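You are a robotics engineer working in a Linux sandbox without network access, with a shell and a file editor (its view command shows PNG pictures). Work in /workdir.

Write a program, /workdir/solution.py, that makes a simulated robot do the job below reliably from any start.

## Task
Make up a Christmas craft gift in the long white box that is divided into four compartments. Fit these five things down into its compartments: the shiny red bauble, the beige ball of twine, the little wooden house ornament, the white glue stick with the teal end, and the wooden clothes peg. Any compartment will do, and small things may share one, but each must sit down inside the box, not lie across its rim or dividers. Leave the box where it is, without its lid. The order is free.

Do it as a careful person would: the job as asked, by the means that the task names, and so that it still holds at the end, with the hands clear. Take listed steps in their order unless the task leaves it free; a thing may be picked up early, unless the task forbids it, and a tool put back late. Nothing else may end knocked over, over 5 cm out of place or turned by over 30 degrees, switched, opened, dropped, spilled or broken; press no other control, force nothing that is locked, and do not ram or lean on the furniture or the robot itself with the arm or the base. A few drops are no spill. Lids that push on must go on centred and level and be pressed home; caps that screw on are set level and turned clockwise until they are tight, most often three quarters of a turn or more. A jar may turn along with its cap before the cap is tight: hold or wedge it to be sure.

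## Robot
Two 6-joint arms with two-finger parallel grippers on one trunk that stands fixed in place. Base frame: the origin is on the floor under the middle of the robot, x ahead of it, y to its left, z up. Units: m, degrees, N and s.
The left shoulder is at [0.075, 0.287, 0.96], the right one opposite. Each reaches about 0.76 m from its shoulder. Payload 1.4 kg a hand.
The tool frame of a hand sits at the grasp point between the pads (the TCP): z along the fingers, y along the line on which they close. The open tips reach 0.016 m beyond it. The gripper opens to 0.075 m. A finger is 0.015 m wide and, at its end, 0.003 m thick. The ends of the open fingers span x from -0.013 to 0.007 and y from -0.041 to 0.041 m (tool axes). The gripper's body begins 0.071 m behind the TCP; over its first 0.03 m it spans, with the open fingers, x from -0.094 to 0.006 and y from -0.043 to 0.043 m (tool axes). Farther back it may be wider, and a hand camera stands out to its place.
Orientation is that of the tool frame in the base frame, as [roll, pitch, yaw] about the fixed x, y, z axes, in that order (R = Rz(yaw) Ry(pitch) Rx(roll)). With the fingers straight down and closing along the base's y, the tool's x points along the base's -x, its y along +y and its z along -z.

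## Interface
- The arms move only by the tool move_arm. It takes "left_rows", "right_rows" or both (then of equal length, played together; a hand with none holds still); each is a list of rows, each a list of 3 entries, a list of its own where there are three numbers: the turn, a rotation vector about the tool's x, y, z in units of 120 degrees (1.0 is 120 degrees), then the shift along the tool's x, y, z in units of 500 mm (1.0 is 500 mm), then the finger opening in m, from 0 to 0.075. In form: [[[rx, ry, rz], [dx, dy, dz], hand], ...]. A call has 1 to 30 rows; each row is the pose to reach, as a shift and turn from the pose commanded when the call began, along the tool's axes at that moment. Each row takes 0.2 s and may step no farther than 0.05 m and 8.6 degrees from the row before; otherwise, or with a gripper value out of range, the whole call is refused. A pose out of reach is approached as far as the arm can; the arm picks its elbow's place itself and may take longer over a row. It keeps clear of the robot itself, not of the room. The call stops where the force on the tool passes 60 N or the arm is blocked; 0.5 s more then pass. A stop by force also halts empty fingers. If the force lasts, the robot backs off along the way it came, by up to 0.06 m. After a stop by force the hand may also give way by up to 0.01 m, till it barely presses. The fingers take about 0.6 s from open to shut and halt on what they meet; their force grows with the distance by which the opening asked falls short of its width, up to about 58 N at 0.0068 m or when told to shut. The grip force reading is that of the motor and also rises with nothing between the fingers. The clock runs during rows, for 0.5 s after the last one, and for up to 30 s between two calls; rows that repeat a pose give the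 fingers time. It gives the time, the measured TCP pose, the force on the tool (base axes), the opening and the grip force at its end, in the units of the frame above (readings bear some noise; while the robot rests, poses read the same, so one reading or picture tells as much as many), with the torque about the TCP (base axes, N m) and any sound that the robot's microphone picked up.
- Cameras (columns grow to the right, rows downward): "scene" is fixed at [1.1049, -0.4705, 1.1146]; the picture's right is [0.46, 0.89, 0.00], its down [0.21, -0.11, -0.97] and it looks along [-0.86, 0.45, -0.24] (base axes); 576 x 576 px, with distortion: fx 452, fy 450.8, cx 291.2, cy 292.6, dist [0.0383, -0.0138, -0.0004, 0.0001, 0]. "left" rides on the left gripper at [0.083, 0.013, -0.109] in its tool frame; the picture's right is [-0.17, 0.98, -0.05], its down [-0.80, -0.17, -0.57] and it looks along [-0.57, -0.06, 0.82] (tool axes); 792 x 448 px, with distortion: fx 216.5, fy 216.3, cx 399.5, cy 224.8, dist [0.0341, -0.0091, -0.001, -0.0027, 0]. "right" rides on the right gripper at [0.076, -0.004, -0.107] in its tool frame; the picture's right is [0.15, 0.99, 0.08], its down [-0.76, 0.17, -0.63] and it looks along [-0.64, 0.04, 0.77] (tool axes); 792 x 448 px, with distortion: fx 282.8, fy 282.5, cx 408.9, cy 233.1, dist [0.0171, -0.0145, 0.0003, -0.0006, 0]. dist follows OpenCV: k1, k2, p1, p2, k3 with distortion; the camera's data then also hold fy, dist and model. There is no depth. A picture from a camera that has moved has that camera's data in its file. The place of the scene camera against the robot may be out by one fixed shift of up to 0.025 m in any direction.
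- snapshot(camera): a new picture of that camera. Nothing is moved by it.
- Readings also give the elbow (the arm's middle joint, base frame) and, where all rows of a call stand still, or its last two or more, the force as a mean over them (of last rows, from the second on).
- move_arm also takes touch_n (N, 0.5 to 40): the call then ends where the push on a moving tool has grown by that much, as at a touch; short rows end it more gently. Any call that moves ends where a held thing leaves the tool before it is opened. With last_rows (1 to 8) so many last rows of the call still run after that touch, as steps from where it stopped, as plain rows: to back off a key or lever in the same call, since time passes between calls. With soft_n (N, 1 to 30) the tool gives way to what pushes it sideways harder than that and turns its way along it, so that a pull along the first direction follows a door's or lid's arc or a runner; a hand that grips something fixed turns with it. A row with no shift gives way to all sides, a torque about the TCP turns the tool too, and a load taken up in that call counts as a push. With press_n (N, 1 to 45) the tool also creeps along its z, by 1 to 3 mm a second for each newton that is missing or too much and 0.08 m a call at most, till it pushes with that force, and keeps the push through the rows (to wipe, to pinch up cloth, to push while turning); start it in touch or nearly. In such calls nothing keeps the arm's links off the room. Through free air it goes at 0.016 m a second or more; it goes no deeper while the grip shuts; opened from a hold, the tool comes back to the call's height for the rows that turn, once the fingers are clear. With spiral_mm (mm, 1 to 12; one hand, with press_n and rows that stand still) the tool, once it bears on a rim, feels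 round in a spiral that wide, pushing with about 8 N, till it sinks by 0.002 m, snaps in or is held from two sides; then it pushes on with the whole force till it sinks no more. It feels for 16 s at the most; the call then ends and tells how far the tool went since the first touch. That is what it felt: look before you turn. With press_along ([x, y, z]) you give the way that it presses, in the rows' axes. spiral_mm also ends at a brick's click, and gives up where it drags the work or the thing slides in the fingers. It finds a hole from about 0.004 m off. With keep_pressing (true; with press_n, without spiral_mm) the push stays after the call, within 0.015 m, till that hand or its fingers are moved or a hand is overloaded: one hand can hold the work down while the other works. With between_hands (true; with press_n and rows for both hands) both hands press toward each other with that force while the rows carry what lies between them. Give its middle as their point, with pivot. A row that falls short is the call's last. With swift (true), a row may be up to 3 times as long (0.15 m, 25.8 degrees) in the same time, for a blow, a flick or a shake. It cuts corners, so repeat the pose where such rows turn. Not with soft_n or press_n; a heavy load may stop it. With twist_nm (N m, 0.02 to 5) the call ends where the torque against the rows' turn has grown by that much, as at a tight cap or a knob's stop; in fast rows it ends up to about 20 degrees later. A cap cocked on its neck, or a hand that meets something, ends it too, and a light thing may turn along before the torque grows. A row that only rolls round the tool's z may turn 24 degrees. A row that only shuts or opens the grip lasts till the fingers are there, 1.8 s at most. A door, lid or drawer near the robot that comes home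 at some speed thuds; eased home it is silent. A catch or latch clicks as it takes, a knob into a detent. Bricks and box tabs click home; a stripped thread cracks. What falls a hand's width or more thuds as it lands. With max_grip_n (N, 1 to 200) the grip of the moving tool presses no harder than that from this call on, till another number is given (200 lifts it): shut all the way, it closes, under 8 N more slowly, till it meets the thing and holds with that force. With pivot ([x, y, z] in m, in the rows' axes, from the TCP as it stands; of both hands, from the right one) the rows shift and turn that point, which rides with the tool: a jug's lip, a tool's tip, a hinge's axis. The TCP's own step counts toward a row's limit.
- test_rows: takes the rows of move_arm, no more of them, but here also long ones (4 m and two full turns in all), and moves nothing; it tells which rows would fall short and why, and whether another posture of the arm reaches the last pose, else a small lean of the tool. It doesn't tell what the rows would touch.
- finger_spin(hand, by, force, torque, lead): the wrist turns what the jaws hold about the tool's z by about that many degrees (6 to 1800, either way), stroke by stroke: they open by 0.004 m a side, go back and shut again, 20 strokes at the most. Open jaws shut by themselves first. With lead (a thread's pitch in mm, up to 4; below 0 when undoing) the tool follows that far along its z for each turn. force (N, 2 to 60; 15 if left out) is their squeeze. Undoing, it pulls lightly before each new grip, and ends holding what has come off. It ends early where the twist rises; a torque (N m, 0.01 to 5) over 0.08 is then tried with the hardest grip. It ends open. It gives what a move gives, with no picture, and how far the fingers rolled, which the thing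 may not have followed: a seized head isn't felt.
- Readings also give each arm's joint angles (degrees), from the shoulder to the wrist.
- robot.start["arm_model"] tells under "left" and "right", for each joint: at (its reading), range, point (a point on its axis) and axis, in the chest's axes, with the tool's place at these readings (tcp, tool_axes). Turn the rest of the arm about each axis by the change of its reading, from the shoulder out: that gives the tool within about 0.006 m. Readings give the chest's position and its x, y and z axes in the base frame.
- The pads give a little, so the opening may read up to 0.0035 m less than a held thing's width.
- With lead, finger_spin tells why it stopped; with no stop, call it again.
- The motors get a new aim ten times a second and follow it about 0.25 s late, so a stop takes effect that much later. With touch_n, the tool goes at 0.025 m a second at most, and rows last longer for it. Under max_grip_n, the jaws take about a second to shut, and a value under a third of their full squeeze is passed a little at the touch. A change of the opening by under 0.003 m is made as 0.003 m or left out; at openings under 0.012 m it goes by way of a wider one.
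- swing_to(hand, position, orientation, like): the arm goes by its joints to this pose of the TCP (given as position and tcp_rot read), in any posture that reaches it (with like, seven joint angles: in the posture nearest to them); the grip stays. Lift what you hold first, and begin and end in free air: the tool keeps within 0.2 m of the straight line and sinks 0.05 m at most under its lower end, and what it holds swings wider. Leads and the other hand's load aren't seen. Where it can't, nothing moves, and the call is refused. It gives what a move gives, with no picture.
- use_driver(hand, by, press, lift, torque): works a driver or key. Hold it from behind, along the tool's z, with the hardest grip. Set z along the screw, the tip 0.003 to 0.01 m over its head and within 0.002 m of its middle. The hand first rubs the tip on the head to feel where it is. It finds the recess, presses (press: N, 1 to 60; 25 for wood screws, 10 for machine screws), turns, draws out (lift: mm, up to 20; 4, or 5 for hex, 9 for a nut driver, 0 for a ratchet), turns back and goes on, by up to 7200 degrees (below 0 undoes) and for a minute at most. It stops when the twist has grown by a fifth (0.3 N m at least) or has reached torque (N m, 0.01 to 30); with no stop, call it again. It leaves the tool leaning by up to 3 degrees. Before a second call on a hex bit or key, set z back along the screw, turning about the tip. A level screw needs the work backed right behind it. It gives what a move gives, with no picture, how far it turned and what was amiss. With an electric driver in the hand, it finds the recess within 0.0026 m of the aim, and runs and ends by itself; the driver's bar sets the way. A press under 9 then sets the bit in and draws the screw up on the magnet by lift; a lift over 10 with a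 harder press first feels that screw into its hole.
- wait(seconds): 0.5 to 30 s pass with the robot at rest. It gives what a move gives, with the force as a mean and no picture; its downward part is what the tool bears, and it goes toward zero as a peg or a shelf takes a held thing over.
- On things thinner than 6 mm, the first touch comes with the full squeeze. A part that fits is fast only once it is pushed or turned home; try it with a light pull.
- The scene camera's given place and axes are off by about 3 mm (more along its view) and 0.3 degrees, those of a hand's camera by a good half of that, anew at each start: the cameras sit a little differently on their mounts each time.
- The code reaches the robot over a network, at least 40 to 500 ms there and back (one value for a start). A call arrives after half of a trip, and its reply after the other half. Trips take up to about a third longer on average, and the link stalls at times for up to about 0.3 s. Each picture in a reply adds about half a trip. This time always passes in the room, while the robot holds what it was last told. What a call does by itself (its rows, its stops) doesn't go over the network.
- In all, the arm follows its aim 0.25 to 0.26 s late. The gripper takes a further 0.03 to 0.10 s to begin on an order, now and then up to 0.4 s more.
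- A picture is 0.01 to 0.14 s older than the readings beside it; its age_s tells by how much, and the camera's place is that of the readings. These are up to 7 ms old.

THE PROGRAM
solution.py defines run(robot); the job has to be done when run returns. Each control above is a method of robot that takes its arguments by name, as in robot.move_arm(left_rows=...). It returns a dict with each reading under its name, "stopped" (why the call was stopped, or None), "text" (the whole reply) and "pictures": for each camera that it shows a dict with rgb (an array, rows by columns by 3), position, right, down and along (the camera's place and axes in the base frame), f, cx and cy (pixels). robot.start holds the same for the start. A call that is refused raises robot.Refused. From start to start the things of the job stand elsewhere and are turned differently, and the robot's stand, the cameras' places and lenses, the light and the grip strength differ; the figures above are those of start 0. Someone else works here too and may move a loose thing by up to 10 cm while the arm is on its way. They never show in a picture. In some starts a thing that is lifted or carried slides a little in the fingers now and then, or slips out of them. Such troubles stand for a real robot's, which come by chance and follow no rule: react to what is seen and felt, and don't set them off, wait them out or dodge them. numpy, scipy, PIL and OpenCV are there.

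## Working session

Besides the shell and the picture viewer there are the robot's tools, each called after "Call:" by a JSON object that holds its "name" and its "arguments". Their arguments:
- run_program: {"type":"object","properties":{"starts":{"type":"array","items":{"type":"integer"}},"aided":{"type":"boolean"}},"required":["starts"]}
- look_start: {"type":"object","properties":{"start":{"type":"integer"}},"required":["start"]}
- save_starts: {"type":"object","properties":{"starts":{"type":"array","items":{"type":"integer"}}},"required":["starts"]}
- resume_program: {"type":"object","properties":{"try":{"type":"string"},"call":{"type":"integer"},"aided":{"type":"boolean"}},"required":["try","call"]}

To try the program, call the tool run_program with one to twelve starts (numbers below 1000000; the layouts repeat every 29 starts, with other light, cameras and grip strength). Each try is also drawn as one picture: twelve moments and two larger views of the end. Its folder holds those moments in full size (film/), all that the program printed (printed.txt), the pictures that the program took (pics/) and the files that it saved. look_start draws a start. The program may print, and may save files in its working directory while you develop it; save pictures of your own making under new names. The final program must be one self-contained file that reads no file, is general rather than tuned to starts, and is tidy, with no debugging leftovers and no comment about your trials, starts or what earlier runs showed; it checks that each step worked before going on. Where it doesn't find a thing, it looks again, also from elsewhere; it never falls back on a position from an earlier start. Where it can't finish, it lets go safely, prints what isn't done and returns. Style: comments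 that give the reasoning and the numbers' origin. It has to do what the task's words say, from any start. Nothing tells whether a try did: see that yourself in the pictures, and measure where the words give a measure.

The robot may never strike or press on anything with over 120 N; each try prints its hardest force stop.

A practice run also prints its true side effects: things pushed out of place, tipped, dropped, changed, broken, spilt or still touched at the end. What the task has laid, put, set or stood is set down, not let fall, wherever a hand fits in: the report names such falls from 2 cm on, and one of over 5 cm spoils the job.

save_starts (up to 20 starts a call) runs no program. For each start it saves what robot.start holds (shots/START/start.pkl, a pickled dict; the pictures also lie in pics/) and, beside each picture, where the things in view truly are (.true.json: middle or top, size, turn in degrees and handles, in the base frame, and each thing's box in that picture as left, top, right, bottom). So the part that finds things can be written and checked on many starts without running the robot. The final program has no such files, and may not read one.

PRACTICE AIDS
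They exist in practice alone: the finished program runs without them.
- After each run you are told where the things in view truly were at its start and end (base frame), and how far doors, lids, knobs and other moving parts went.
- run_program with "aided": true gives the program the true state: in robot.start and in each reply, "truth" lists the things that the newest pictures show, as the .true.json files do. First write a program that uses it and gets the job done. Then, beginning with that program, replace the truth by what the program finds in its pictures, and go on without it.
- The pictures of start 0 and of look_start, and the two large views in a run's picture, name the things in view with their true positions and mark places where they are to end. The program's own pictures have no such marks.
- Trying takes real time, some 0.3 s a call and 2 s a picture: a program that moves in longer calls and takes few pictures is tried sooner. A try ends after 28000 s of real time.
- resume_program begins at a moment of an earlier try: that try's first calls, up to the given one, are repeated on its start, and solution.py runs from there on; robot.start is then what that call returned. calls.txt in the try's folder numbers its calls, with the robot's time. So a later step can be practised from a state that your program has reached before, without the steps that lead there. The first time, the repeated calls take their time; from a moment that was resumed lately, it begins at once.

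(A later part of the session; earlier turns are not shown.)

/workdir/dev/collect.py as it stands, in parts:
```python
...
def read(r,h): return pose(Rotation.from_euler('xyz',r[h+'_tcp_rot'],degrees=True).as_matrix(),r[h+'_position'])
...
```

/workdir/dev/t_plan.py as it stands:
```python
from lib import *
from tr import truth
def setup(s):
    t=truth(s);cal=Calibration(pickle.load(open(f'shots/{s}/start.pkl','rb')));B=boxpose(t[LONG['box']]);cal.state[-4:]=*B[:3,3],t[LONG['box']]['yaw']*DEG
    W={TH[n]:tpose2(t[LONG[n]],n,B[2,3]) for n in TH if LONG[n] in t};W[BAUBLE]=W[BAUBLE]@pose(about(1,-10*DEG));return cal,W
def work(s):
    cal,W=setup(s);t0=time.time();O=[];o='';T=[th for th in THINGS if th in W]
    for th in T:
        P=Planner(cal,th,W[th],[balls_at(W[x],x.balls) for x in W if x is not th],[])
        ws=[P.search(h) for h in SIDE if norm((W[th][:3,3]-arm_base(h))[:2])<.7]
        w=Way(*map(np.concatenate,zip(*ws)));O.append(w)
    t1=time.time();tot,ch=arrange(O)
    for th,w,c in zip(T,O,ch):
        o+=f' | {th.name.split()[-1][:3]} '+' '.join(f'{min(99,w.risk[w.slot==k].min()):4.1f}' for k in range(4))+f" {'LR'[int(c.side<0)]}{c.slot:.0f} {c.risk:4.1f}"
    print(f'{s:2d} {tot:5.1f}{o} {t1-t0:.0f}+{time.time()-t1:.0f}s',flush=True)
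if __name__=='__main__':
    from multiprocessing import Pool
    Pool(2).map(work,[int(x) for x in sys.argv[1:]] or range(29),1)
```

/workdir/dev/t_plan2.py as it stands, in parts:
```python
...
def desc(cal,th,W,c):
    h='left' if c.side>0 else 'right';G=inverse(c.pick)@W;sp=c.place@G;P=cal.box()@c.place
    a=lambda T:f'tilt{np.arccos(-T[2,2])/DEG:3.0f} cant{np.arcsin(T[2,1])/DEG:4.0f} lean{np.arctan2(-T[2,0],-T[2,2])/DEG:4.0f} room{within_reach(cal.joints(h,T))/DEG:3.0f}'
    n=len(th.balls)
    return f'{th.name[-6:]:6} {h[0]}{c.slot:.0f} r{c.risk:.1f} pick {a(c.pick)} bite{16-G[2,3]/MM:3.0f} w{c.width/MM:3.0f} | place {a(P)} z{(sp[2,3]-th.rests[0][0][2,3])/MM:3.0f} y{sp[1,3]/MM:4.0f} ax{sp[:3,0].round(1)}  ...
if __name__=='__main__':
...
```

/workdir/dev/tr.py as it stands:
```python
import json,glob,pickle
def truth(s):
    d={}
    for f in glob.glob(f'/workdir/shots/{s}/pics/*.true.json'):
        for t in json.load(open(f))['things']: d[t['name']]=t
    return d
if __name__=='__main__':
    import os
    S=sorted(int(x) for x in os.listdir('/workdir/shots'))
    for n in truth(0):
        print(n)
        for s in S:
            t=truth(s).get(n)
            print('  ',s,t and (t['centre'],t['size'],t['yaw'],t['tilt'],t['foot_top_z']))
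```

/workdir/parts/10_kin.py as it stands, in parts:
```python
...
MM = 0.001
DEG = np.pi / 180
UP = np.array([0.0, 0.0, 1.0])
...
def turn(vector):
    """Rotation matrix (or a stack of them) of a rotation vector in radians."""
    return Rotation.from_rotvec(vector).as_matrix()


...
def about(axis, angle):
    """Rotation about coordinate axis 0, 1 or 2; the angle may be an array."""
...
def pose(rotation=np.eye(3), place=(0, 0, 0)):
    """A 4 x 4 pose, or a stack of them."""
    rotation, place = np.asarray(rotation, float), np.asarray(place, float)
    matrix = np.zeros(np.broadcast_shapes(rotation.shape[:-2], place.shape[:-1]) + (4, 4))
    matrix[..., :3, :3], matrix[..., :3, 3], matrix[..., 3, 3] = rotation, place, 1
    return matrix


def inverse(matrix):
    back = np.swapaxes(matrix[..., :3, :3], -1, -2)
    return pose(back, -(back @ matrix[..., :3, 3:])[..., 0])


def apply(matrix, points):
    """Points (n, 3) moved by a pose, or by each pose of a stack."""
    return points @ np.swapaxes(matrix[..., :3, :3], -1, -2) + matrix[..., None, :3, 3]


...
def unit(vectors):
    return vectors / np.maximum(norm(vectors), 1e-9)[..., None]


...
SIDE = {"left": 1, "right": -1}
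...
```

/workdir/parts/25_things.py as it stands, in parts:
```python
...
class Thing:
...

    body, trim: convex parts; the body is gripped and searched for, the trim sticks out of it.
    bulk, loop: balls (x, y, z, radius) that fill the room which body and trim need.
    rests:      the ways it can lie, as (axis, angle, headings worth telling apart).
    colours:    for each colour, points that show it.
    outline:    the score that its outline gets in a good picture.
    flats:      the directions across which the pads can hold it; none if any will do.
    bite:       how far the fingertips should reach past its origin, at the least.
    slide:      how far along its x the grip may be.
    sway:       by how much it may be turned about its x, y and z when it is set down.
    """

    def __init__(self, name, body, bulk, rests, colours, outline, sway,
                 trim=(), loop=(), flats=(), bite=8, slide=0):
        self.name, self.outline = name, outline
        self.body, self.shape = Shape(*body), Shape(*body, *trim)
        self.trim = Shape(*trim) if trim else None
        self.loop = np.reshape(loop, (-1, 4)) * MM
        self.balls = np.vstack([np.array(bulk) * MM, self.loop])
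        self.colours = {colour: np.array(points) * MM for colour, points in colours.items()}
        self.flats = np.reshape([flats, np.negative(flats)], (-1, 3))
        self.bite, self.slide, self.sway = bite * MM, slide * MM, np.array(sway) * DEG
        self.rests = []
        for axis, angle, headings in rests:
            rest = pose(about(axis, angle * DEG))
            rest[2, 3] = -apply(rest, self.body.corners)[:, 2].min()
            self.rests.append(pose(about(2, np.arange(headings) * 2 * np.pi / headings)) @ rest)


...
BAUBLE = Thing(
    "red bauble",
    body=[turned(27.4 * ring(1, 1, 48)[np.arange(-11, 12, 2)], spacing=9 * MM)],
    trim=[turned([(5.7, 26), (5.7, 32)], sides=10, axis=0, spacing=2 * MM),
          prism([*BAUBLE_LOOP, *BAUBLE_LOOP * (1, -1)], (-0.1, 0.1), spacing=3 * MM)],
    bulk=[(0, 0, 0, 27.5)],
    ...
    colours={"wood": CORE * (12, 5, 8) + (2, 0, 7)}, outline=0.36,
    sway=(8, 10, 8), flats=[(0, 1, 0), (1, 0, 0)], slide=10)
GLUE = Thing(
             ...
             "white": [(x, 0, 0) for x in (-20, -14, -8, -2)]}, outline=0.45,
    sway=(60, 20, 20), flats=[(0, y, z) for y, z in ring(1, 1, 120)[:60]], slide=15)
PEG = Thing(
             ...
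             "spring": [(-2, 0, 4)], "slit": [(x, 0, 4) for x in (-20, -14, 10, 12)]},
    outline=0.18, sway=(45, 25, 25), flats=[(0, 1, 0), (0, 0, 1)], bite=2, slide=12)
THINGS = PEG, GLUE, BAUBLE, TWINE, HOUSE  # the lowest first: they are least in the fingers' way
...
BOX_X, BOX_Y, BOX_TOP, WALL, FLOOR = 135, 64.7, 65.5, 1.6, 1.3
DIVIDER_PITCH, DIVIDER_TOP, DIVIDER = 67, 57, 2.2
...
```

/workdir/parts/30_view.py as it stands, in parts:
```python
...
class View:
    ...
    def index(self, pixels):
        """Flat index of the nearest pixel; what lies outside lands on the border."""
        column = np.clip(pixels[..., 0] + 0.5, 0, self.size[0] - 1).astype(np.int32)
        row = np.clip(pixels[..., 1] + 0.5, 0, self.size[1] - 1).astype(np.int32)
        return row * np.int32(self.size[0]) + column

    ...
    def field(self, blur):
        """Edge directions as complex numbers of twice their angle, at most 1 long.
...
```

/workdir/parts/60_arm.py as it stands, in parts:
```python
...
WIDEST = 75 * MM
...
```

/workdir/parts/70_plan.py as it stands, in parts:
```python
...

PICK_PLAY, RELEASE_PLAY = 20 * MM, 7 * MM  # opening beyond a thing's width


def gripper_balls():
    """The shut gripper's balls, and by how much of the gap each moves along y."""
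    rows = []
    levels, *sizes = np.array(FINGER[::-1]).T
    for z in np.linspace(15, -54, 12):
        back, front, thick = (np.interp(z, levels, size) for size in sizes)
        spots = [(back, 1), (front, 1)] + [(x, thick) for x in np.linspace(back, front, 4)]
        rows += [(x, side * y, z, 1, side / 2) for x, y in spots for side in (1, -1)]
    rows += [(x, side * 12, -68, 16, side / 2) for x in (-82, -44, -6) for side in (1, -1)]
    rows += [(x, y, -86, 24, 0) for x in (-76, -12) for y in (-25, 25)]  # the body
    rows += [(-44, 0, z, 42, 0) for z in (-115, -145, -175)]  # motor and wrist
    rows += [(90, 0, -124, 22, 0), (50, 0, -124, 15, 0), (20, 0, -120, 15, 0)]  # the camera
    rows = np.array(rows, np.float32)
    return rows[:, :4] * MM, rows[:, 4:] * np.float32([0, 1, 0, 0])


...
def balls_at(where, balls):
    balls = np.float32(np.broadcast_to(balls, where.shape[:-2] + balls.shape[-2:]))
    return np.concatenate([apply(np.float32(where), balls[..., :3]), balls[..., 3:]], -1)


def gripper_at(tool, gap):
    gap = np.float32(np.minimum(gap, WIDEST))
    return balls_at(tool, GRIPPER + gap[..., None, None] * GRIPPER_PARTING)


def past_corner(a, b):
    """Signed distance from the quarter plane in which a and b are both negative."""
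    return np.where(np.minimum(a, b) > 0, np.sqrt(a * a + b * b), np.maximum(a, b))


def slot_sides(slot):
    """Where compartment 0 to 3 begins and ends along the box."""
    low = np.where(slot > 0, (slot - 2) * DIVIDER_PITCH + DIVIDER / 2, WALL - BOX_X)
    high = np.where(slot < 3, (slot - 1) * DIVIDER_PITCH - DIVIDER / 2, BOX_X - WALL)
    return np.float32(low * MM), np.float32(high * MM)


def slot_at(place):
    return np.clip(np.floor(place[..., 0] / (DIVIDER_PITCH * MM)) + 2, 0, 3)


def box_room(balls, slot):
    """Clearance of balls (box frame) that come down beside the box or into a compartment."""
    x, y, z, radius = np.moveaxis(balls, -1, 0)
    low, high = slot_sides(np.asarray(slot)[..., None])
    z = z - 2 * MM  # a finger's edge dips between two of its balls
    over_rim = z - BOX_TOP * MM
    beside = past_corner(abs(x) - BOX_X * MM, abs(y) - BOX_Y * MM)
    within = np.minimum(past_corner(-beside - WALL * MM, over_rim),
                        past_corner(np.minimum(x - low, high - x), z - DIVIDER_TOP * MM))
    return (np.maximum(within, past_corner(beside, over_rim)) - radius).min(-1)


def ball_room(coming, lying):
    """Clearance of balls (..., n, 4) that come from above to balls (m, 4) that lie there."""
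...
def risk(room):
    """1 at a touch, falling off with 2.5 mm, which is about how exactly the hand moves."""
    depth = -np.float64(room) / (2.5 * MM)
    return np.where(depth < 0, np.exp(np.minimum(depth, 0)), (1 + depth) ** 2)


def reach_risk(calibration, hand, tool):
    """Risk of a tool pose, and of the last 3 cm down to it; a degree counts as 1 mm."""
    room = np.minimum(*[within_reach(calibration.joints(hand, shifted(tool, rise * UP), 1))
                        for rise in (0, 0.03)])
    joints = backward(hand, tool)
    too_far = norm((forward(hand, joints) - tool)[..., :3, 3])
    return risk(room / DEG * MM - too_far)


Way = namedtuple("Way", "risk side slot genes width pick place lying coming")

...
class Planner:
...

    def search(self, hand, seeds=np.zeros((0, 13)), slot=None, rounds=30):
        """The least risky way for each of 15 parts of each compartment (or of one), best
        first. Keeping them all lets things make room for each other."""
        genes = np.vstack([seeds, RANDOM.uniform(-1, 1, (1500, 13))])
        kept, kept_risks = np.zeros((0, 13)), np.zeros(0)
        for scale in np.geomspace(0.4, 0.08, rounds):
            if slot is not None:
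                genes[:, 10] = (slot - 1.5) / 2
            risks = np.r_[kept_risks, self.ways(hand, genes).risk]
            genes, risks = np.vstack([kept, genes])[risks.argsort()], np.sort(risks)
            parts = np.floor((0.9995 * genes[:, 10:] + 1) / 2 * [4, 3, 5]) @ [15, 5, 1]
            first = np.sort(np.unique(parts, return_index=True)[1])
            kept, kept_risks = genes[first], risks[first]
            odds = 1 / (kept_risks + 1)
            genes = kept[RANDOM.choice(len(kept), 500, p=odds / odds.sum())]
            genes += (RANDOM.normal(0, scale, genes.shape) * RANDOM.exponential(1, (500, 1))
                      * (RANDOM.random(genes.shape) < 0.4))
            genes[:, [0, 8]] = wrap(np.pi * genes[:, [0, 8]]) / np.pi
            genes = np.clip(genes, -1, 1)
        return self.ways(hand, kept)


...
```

View /workdir/dev/m1.png

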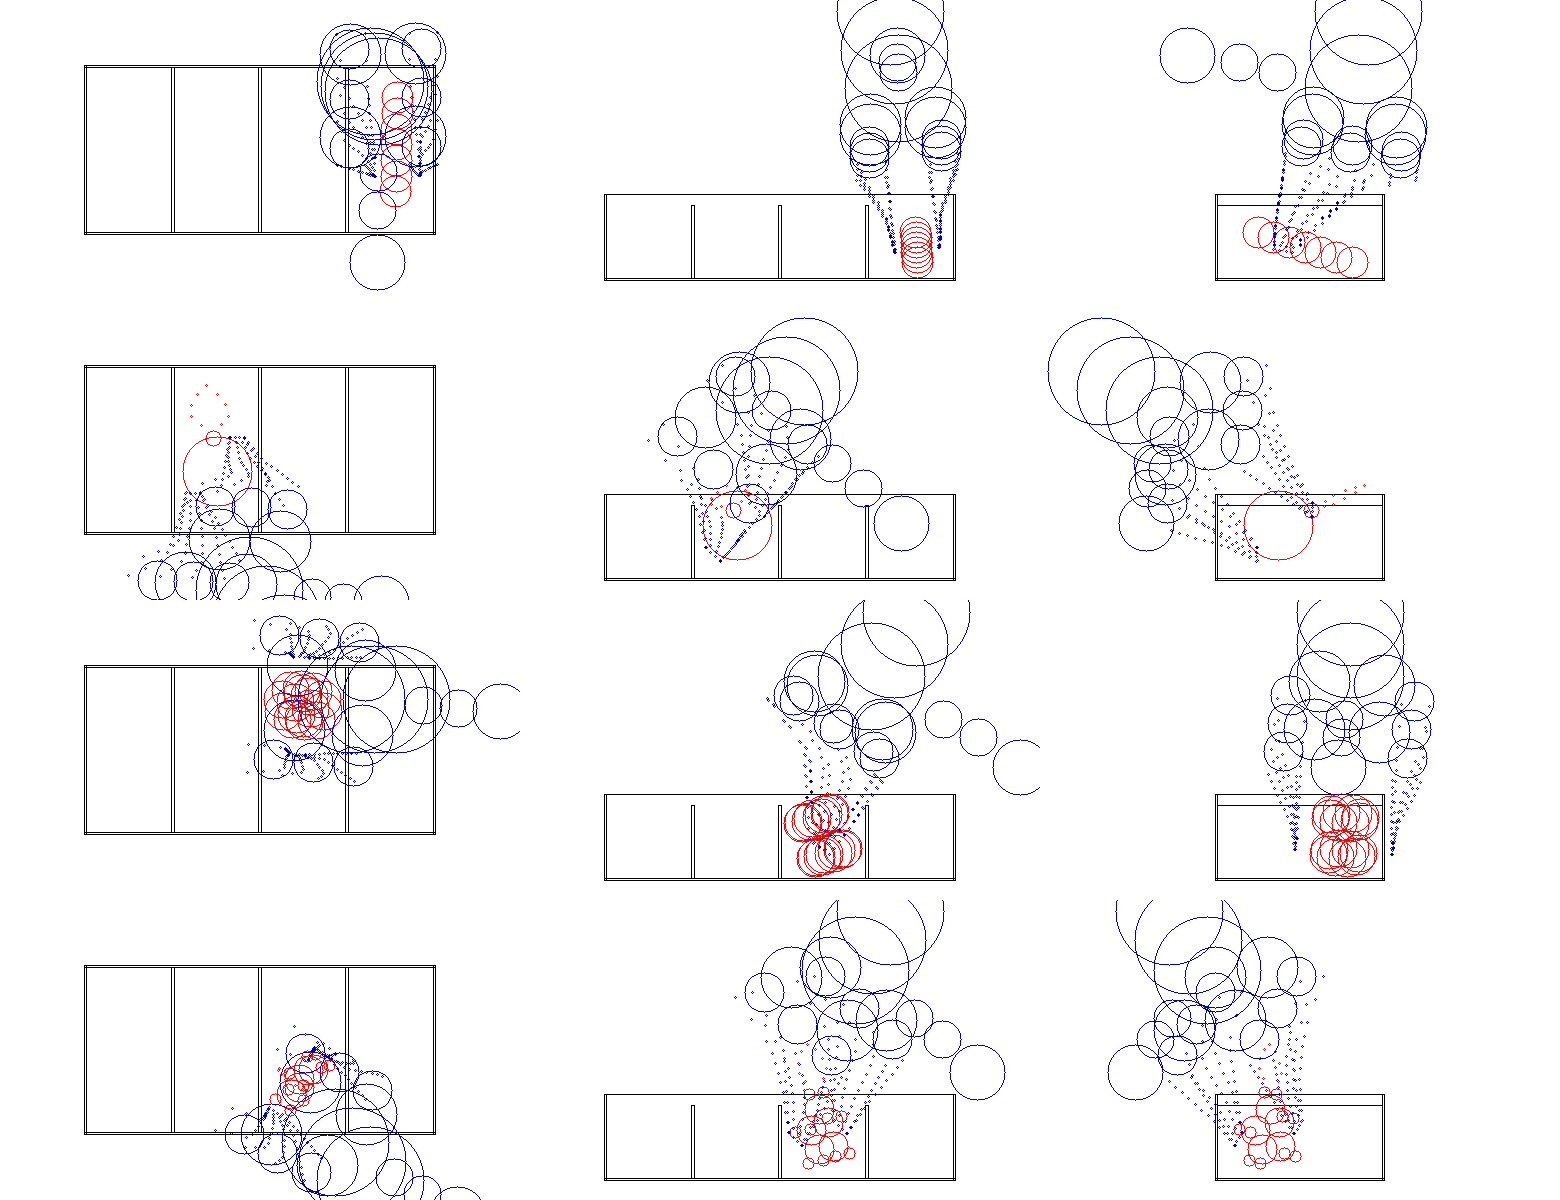

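```bash
cd /workdir && python - <<'E'
p='parts/70_plan.py';s=open(p).read()
s=s.replace('''def box_room(balls, slot):
    """Clearance of balls (box frame) that come down beside the box or into a compartment."""
    x, y, z, radius = np.moveaxis(balls, -1, 0)
    low, high = slot_sides(np.asarray(slot)[..., None])
    z = z - 2 * MM  # a finger's edge dips between two of its balls
    over_rim = z - BOX_TOP * MM
    beside = past_corner(abs(x) - BOX_X * MM, abs(y) - BOX_Y * MM)
    within = np.minimum(past_corner(-beside - WALL * MM, over_rim),
                        past_corner(np.minimum(x - low, high - x), z - DIVIDER_TOP * MM))
    return (np.maximum(within, past_corner(beside, over_rim)) - radius).min(-1)
''','''def box_room(balls, slot=None):
    """Clearance of balls (box frame) that come down beside the box or into a compartment."""
    x, y, z, radius = np.moveaxis(balls, -1, 0)
    z = z - 2 * MM  # a finger's edge dips between two of its balls
    over_rim = z - BOX_TOP * MM
    beside = past_corner(abs(x) - BOX_X * MM, abs(y) - BOX_Y * MM)
    room = past_corner(beside, over_rim)
    if slot is not None:
        low, high = slot_sides(np.asarray(slot)[..., None])
        within = np.minimum(past_corner(-beside - WALL * MM, over_rim),
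                            past_corner(np.minimum(x - low, high - x), z - DIVIDER_TOP * MM))
        # Only the hand's large parts may hang outside: a wall could pass between small balls.
        room = np.where(radius > 14 * MM, np.maximum(within, room), within)
    return (room - radius).min(-1)
''')
s=s.replace('''def slot_at(place):
    return np.clip(np.floor(place[..., 0] / (DIVIDER_PITCH * MM)) + 2, 0, 3)
''','''def slot_at(place):
    """The compartment at a place in the box's frame; None beside the box."""
    if abs(place[0]) < BOX_X * MM and abs(place[1]) < BOX_Y * MM:
        return np.clip(np.floor(place[0] / (DIVIDER_PITCH * MM)) + 2, 0, 3)
    return None
''')
s=s.replace("(90, 0, -124, 22, 0), (50, 0, -124, 15, 0)","(90, 0, -124, 17, 0), (55, 0, -124, 15, 0)")
s=s.replace("for rise in (0, 0.03)]","for rise in (0, 0.015)]").replace("last 3 cm down","last 15 mm down")
s=s.replace("    return risk(room / DEG * MM - too_far)","    # Past 50 degrees of tilt the forearm comes down among the things on the table.\n    flat = np.maximum(np.arccos(-0.999 * tool[..., 2, 2]) - 50 * DEG, 0) / (15 * DEG)\n    return risk(room / DEG * MM - too_far) + flat ** 2 + 0.5 * (1 + tool[..., 2, 2])")
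a=s.index('Way = namedtuple');b=s.index('    def search(')
s=s[:a]+'''Way = namedtuple("Way", "risk side slot genes opening pick grasp spot lying coming")


def among(ways, index):
    return Way(*[field[index] for field in ways])


class Planner:
    """The ways to take one thing from where it lies and set it into the box.

    A way has the fingers' opening and the tool's pose at the pick, the thing's pose in
    the tool's frame (`grasp`) and in the box's at the release (`spot`), and the balls of
    the thing (`lying`) and of thing and gripper (`coming`) there. It is made from 16
    genes between -1 and 1: eight for the grip and eight for the spot.
    """

    def __init__(self, calibration, thing, where, around):
        self.calibration, self.thing, self.where = calibration, thing, where
        self.around = around  # the balls of each other thing, in the box's frame
        self.reserved = []  # those of the things and grippers that are still to come
        self.held = None  # once gripped: the grasp, and the gap between the pads

    def grips(self, hand, genes):
        """For genes of grips: risk, opening, tool pose, grasp and the width held."""
        thing, rotation = self.thing, self.where[:3, :3]
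        heading, cant, lean, slide, climb, bite, skew, tip = genes.T
        across = (about(2, np.pi * heading) @ about(0, 45 * DEG * cant))[:, :, 1] @ rotation
        if len(thing.flats):
            across = thing.flats[(across @ thing.flats.T).argmax(1)]
        spans = across @ thing.body.corners.T
        width, middle = np.ptp(spans, axis=1), (spans.max(1) + spans.min(1)) / 2
        point = np.c_[slide, 0 * slide, np.maximum(climb, 0) * abs(across[:, 1])] * thing.slide
        point += across * (middle - (point * across).sum(1))[:, None]
        y = across @ rotation.T
        x = unit(np.cross(UP + 1e-6, y))
        upright = pose(np.stack([x, y, np.cross(x, y)], -1), apply(self.where, point))
        bite = thing.bite + (3 + 7 * bite) * MM
        # The pad's middle line runs back from the tip by 0.3 mm for each mm up.
        leaning = (pose(about(1, -(10 + 65 * lean) * DEG))
                   @ pose(place=np.c_[MM + 0.3 * bite, 0 * bite, bite - 16 * MM]))
        grasp = inverse(upright @ leaning) @ self.where
        # The hand may come askew: the light thing then turns square to the pads as they shut.
        tool = upright @ pose(about(2, 30 * DEG * skew ** 3) @ about(0, 30 * DEG * tip ** 3)) @ leaning
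        needed = 2 * abs(apply(inverse(tool) @ self.where, thing.shape.corners)[..., 1]).max(1)
        opening = np.minimum(needed + PICK_PLAY, WIDEST)

        to_box = inverse(self.calibration.box())
        gripper = gripper_at(to_box @ tool, opening)
        risks = (reach_risk(self.calibration, hand, tool) + risk(bite - thing.bite + 4 * MM)
                 + risk(2 * (gripper[..., 2] - gripper[..., 3]).min(1) + 4 * MM)
                 + risk(box_room(gripper, slot_at((to_box @ self.where)[:3, 3])))
                 + sum(risk(ball_room(gripper, balls) - 3 * MM) for balls in self.around)
                 + 0.05 * slide ** 2 + (point[:, 2] / (30 * MM)) ** 2 + 0.3 * y[:, 2] ** 2
                 + 2 * skew ** 4 + 6 * tip ** 4)
        if len(thing.loop):
            x, y, z, radius = np.moveaxis(balls_at(grasp, thing.loop), -1, 0)
            # Distance from a shut finger: from its tip, its front, its slanting back, its pad.
            off = np.max([z - 16 * MM, x - 7 * MM, 0.62 * z - 0.79 * x - 16.5 * MM,
                          width[:, None] / 2 - abs(y)], 0)
            risks += risk((np.minimum(off, z + 66 * MM) - radius).min(1) + 2 * MM)
        return risks, opening, tool, grasp, width

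    def ways(self, hand, genes):
        thing, box = self.thing, self.calibration.box()
        if self.held:
            grasp, width = (np.repeat([value], len(genes), 0) for value in self.held)
            risks, opening, pick = 0, width, self.where @ inverse(grasp)
        else:
            risks, opening, pick, grasp, width = self.grips(hand, genes[:, :8])
        sway, (heading, drop, slot, along, across) = genes[:, 8:11], genes[:, 11:].T
        slot = np.floor(1.999 * slot + 2)
        spot = pose(about(2, np.pi * heading) @ self.where[:3, :3] @ turn(sway * thing.sway))
        balls = balls_at(spot, thing.balls)
        least = (balls[..., :3] - balls[..., 3:]).min(1).T
        most = (balls[..., :3] + balls[..., 3:]).max(1).T
        inner = (BOX_Y - WALL) * MM
        for k, share, (low, high) in (0, along, slot_sides(slot)), (1, across, (-inner, inner)):
            spot[:, k, 3] = ((1 - share) * (low - least[k]) + (1 + share) * (high - most[k])) / 2
        spot[:, 2, 3] = FLOOR * MM - least[2] + (drop + 1) ** 2 * 9 * MM
        rest = FLOOR * MM - (thing.body.corners @ self.where[2, :3]).min()
        fall = np.maximum(spot[:, 2, 3] - rest, 0)
        place = spot @ inverse(grasp)
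        lying, gripper = balls_at(spot, thing.balls), gripper_at(place, width + RELEASE_PLAY)
        coming = np.concatenate([lying, gripper], 1)
        # A finger that grazes a wall only nudges the box; a thing on its top edge is stuck.
        risks = (risks + reach_risk(self.calibration, hand, box @ place)
                 + risk(box_room(lying, slot) + MM) + risk(box_room(gripper, slot) + 2.5 * MM)
                 + risk((gripper[..., 2] - gripper[..., 3]).min(1) + 3 * MM)
                 + sum(risk(ball_room(coming, balls)) for balls in self.around)
                 + sum(risk(ball_room(lying * [1, 1, -1, 1], balls * [1, 1, -1, 1]))
                       for balls in self.reserved)
                 + 0.3 * fall / GENTLE_FALL + (fall / GENTLE_FALL) ** 3 + 0.05 * (sway ** 2).sum(1))
        if thing is BAUBLE:  # its loop has to end under the dividers' tops, too
            risks += risk(DIVIDER_TOP * MM + fall - lying[:, 1:, 2].max(1))
        return Way(risks, np.full(len(genes), SIDE[hand]), slot, genes, opening, pick, grasp, spot,
                   lying, coming)

'''+s[b:]
s=s.replace("(0, 13)","(0, 16)").replace("(1500, 13)","(1500, 16)").replace("genes[:, 10] =","genes[:, 13] =").replace("genes[:, 10:] + 1","genes[:, 13:] + 1").replace("[0, 8]]","[0, 11]]")
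s=s.replace("PICK_PLAY, RELEASE_PLAY = 20 * MM, 7 * MM  # opening beyond a thing's width\n","PICK_PLAY, RELEASE_PLAY = 20 * MM, 6 * MM  # opening beyond a thing's width\nGENTLE_FALL = 15 * MM  # from 2 cm on a thing counts as let fall\n")
s=s.replace("< 0.4))","< 0.3))")
open(p,'w').write(s)
p='parts/25_things.py';s=open(p).read()
s=s.replace("bite=8, slide=0)","bite=8, slide=(0, 0, 0))").replace("bite * MM, slide * MM,","bite * MM, np.array(slide) * MM,").replace("slide=10)","slide=(10, 0, 15))").replace("slide=15)","slide=(15, 0, 0))").replace("slide=12)","slide=(12, 0, 0))").replace("how far along its x the grip may be.","how far from its origin the grip may be, along x and (pads across y) up z.")
open(p,'w').write(s)
E
sed -i 's/G=inverse(c.pick)@W;sp=c.place@G;P=cal.box()@c.place/G=c.grasp;sp=c.spot;P=cal.box()@sp@inverse(G)/; s/w{c.width\/MM:3.0f}/n{G[1,:3].round(1)} sk{(30*c.genes[6:8]**3).round()}/' dev/t_plan2.py;  python dev/t_plan.py
```

```text
multiprocessing.pool.RemoteTraceback: 
"""
Traceback (most recent call last):
  File "/workdir/dev/t_plan.py", line 9, in work
    P=Planner(cal,th,W[th],[balls_at(W[x],x.balls) for x in W if x is not th],[])
TypeError: Planner.__init__() takes 5 positional arguments but 6 were given
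"""

The above exception was the direct cause of the following exception:

Traceback (most recent call last):
  File "/workdir/dev/t_plan.py", line 18, in <module>
    Pool(2).map(work,[int(x) for x in sys.argv[1:]] or range(29),1)
    ~~~~~~~~~~~^^^^^^^^^^^^^^^^^^^^^^^^^^^^^^^^^^^^^^^^^^^^^^^^^^^^
TypeError: Planner.__init__() takes 5 positional arguments but 6 were given
```

```bash
cd /workdir && ls -la . parts dev && cat parts/10_kin.py parts/20_shape.py
```

```text
.:
total 88
drwxr-xr-x  9 agent agent  4096 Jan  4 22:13 .
drwxr-xr-x 22 root  root   4096 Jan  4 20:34 ..
drwxr-xr-x  2 agent agent  4096 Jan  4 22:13 __pycache__
drwxr-xr-x  2 agent agent  4096 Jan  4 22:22 dev
drwxr-xr-x  2 agent agent  4096 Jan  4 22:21 parts
drwxr-xr-x  2 agent agent  4096 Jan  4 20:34 pics
drwxr-xr-x 18 agent agent  4096 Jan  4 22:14 runs
drwxr-xr-x 42 agent agent  4096 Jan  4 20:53 shots
-rw-r--r--  1 agent agent 47420 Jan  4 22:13 solution.py
drwxr-xr-x  3 agent agent  4096 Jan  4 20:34 start0

dev:
total 119576
drwxr-xr-x 2 agent agent      4096 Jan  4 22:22 .
drwxr-xr-x 9 agent agent      4096 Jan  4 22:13 ..
-rw-r--r-- 1 agent agent    200562 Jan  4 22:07 armerr.pkl
-rw-r--r-- 1 agent agent       511 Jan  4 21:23 armerr.py
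-rw-r--r-- 1 agent agent      2593 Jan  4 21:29 armerr2.py
-rw-r--r-- 1 agent agent      1058 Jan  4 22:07 armerr3.py
-rw-r--r-- 1 agent agent      1210 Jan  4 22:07 armerr4.py
-rw-r--r-- 1 agent agent       973 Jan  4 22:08 armerr5.py
-rw-r--r-- 1 agent agent      1739 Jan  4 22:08 armerr6.py
-rw-r--r-- 1 agent agent      1413 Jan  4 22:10 armerr7.py
-rw-r--r-- 1 agent agent      1463 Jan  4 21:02 base0.py
-rw-r--r-- 1 agent agent 118699457 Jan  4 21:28 boxfit.pkl
-rw-r--r-- 1 agent agent      2135 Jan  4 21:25 boxfit.py
-rwxr-xr-x 1 agent agent       173 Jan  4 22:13 build.sh
-rw-r--r-- 1 agent agent     53618 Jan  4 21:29 cams.pkl
-rw-r--r-- 1 agent agent       926 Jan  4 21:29 cams.py
-rw-r--r-- 1 agent agent      3822 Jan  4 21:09 collect.py
-rw-r--r-- 1 agent agent      1417 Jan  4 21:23 dims.py
-rw-r--r-- 1 agent agent      2235 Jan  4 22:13 exp1.py
-rw-r--r-- 1 agent agent      1286 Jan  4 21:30 fing.py
-rw-r--r-- 1 agent agent      1058 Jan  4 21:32 fing2.py
-rw-r--r-- 1 agent agent      1423 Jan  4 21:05 grip.py
-rw-r--r-- 1 agent agent       575 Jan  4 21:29 house1.py
-rw-r--r-- 1 agent agent      1670 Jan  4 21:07 kin_check.py
-rw-r--r-- 1 agent agent       801 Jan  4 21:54 lag.py
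-rw-r--r-- 1 agent agent      2198 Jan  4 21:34 lib.py
-rw-r--r-- 1 agent agent      1690 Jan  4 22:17 loops.py
-rw-r--r-- 1 agent agent    142625 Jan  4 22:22 m1.png
-rw-r--r-- 1 agent agent   3178416 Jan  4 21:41 m2.png
-rw-r--r-- 1 agent agent       866 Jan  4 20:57 mont.py
-rw-r--r-- 1 agent agent       622 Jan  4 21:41 peg0.py
-rw-r--r-- 1 agent agent       835 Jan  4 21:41 peg1.py
-rw-r--r-- 1 agent agent      1096 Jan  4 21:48 peg2.py
-rw-r--r-- 1 agent agent       105 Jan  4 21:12 quiet.py
-rw-r--r-- 1 agent agent       836 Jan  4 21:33 rect.py
-rw-r--r-- 1 agent agent      1330 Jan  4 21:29 shapes0.py
-rw-r--r-- 1 agent agent      1577 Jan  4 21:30 shapes1.py
-rw-r--r-- 1 agent agent      2253 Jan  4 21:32 shapes2.py
-rw-r--r-- 1 agent agent       846 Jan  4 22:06 t5.py
-rw-r--r-- 1 agent agent      1426 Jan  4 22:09 t6.py
-rw-r--r-- 1 agent agent      1399 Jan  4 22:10 t_cal.py
-rw-r--r-- 1 agent agent       806 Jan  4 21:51 t_find.py
-rw-r--r-- 1 agent agent      1111 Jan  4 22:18 t_plan.py
-rw-r--r-- 1 agent agent      1573 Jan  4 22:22 t_plan2.py
-rw-r--r-- 1 agent agent       465 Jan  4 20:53 tr.py

parts:
total 88
drwxr-xr-x 2 agent agent  4096 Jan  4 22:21 .
drwxr-xr-x 9 agent agent  4096 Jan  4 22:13 ..
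-rw-r--r-- 1 agent agent  4906 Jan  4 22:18 10_kin.py
-rw-r--r-- 1 agent agent  3601 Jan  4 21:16 20_shape.py
-rw-r--r-- 1 agent agent  7179 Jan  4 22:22 25_things.py
-rw-r--r-- 1 agent agent 12426 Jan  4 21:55 30_view.py
-rw-r--r-- 1 agent agent  4466 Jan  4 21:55 40_find.py
-rw-r--r-- 1 agent agent  9127 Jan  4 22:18 50_calib.py
-rw-r--r-- 1 agent agent  4701 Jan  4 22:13 60_arm.py
-rw-r--r-- 1 agent agent 13103 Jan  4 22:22 70_plan.py
from collections import Counter, namedtuple

import cv2
import numpy as np
from scipy.spatial import ConvexHull
from scipy.spatial.transform import Rotation

# ------------------------------------------------------------------ geometry

MM = 0.001
DEG = np.pi / 180
UP = np.array([0.0, 0.0, 1.0])
RANDOM = np.random.default_rng(0)


def turn(vector):
    """Rotation matrix (or a stack of them) of a rotation vector in radians."""
    return Rotation.from_rotvec(vector).as_matrix()


def turn_vector(matrix):
    return Rotation.from_matrix(matrix).as_rotvec()


def about(axis, angle):
    """Rotation about coordinate axis 0, 1 or 2; the angle may be an array."""
    angle = np.asarray(angle, float)
    i, j = (axis + 1) % 3, (axis + 2) % 3
    matrix = np.zeros(angle.shape + (3, 3))
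    matrix[..., axis, axis] = 1
    matrix[..., i, i] = matrix[..., j, j] = np.cos(angle)
    matrix[..., j, i] = np.sin(angle)
    matrix[..., i, j] = -np.sin(angle)
    return matrix


def pose(rotation=np.eye(3), place=(0, 0, 0)):
    """A 4 x 4 pose, or a stack of them."""
    rotation, place = np.asarray(rotation, float), np.asarray(place, float)
    matrix = np.zeros(np.broadcast_shapes(rotation.shape[:-2], place.shape[:-1]) + (4, 4))
    matrix[..., :3, :3], matrix[..., :3, 3], matrix[..., 3, 3] = rotation, place, 1
    return matrix


def inverse(matrix):
    back = np.swapaxes(matrix[..., :3, :3], -1, -2)
    return pose(back, -(back @ matrix[..., :3, 3:])[..., 0])


def apply(matrix, points):
    """Points (n, 3) moved by a pose, or by each pose of a stack."""
    return points @ np.swapaxes(matrix[..., :3, :3], -1, -2) + matrix[..., None, :3, 3]


def shifted(matrix, shift):
    return pose(matrix[..., :3, :3], matrix[..., :3, 3] + shift)


def twist(six):
    """The pose of a shift (first three numbers) and a rotation vector."""
    return pose(turn(six[..., 3:]), six[..., :3])


def untwist(matrix):
    return np.concatenate([matrix[..., :3, 3], turn_vector(matrix[..., :3, :3])], -1)


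def norm(vectors):
    return np.linalg.norm(vectors, axis=-1)


def unit(vectors):
    return vectors / np.maximum(norm(vectors), 1e-9)[..., None]


def wrap(angle):
    return (angle + np.pi) % (2 * np.pi) - np.pi


# ---------------------------------------------------------------- kinematics
# Lengths and ranges are those of robot.start["arm_model"]. The six joints are
# kept in radians, in the right arm's sense, with the fifth at 0 when straight.

SIDE = {"left": 1, "right": -1}
SHOULDER_OUT, UPPER_ARM, FOREARM, WRIST_LINK = 0.02, 0.2639, 0.2523, 0.0738
ELBOW_STRAIGHT = 13.83 * DEG
WRIST_TO_TCP = np.array([0.044, 0.0, 0.1667])
JOINT_LOW = np.array([-148, -88, 14, -88, -88, -118]) * DEG
JOINT_HIGH = np.array([148, 118, 175, 88, 88, 118]) * DEG


def arm_base(hand):
    return np.array([0.06, 0.3 * SIDE[hand], 0.96])


def read_pose(reply, hand):
    angles = np.array(reply[hand + "_tcp_rot"]) * DEG
    return pose(Rotation.from_euler("xyz", angles).as_matrix(), reply[hand + "_position"])


def forward(hand, joints):
    """Tool pose of joint angles (..., 6)."""
    q = np.moveaxis(np.asarray(joints), -1, 0)
    pitch = q[1] + q[2] + q[3]
    links = ((UPPER_ARM, q[1]), (FOREARM, q[1] + q[2] - ELBOW_STRAIGHT), (WRIST_LINK, pitch))
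    out = SHOULDER_OUT + sum(length * np.sin(angle) for length, angle in links)
    up = sum(length * np.cos(angle) for length, angle in links)
    wrist = arm_base(hand) + np.stack([out * np.cos(q[0]), out * np.sin(q[0]), up], -1)
    rotation = about(2, q[0]) @ about(1, pitch) @ about(0, q[4]) @ about(2, q[5])
    return pose(rotation, wrist + rotation @ WRIST_TO_TCP)


def backward(hand, tool):
    """Elbow-up joint angles of tool poses (..., 4, 4). Beyond reach the elbow
    comes out straight, which joint_room reports as no room."""
    rotation = tool[..., :3, :3]
    wrist = tool[..., :3, 3] - rotation @ WRIST_TO_TCP - arm_base(hand)
    heading = np.arctan2(wrist[..., 1], wrist[..., 0])
    rest = about(2, -heading) @ rotation
    pitch = np.arctan2(rest[..., 0, 2], rest[..., 2, 2]) % (2 * np.pi)
    side = -np.arcsin(np.clip(rest[..., 1, 2], -1, 1))
    roll = np.arctan2(rest[..., 1, 0], rest[..., 1, 1])
    out = norm(wrist[..., :2]) - SHOULDER_OUT - WRIST_LINK * np.sin(pitch)
    up = wrist[..., 2] - WRIST_LINK * np.cos(pitch)
    cosine = (out ** 2 + up ** 2 - UPPER_ARM ** 2 - FOREARM ** 2) / (2 * UPPER_ARM * FOREARM)
    bend = np.arccos(np.clip(cosine, -1, 1))
    shoulder = np.arctan2(out, up) - np.arctan2(FOREARM * np.sin(bend),
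                                                UPPER_ARM + FOREARM * np.cos(bend))
    elbow = bend + ELBOW_STRAIGHT
    return np.stack([heading, shoulder, elbow, pitch - shoulder - elbow, side, roll], -1)


def joint_room(joints):
    """The angle by which the most cramped joint is short of its end."""
    return np.minimum(joints - JOINT_LOW, JOINT_HIGH - joints).min(-1)


# -------------------------------------------------------------------- shapes

class Solid:
    """A convex part: its corners, its faces' planes and points along its edges.

    An edge shows where it is the part's outline. With `creases`, a sharp edge
    also shows between two visible faces.
    """

    def __init__(self, corners, spacing=5 * MM, creases=False, drawn=True):
        hull = ConvexHull(corners)
        self.corners = hull.points[hull.vertices]
        self.planes = np.unique(hull.equations.round(6) + 0.0, axis=0)
        rows = [np.zeros((0, 13))]
        for face, neighbours in enumerate(hull.neighbors if drawn else ()):
            for k, other in enumerate(neighbours):
                one, two = hull.equations[[face, other], :3]
                if other > face and one @ two < 0.9999:
                    a, b = hull.points[np.delete(hull.simplices[face], k)]
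                    count = max(1, round(norm(b - a) / spacing))
                    step = (b - a) / count
                    sharp = creases and one @ two < np.cos(35 * DEG)
                    rows += [np.r_[a + (i + 0.5) * step, step, one, two, sharp]
                             for i in range(count)]
        self.edges = np.vstack(rows)

    def distance(self, points):
        """Signed distance to the nearest face's plane; never more than the true one."""
        return (points @ self.planes[:, :3].T + self.planes[:, 3]).max(-1)

    def hides(self, points, eye):
        """Which points lie behind this part, seen from `eye`."""
        start = points @ self.planes[:, :3].T + self.planes[:, 3] + 0.2 * MM
        rate = (eye - points) @ self.planes[:, :3].T
        crossing = -start / np.where(rate == 0, 1e-12, rate)
        enter = np.where(rate < 0, crossing, 0).max(-1)
        leave = np.where(rate >= 0, crossing, 1).min(-1)
        return np.maximum(enter, 0) < leave


class Shape:
    """A thing as a union of convex parts, in its own frame."""

    def __init__(self, *parts):
        self.parts = parts
        self.corners = np.vstack([part.corners for part in parts])
        self.edges = np.vstack([part.edges for part in parts])
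        self.owner = np.concatenate([[k] * len(part.edges) for k, part in enumerate(parts)])

    def distance(self, points):
        return np.min([part.distance(points) for part in self.parts], 0)

    def hides(self, points, eye):
        return np.any([part.hides(points, eye) for part in self.parts], 0)

    def outline(self, eyes):
        """The edge points seen from each of `eyes`: eye's index, edge point's index."""
        points, one, two = self.edges[:, :3], self.edges[:, 6:9], self.edges[:, 9:12]
        first = eyes @ one.T > (points * one).sum(-1)
        second = eyes @ two.T > (points * two).sum(-1)
        which, edge = np.nonzero((first != second) | (first & (self.edges[:, 12] > 0)))
        for k, part in enumerate(self.parts):
            hidden = self.owner[edge] != k
            hidden[hidden] = part.hides(points[edge[hidden]], eyes[which[hidden]])
            which, edge = which[~hidden], edge[~hidden]
        return which, edge


def block(x, y, z, **options):
    """A cuboid from its ranges in mm."""
    return Solid(np.array([(a, b, c) for a in x for b in y for c in z]) * MM, **options)


def turned(profile, sides=24, axis=2, **options):
    """A body of revolution from (radius, height) pairs in mm."""
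    angles = np.arange(sides) * 2 * np.pi / sides
    corners = [(r * np.cos(a), r * np.sin(a), h) for r, h in profile for a in angles]
    return Solid(np.roll(corners, axis + 1, 1) * MM, **options)
```

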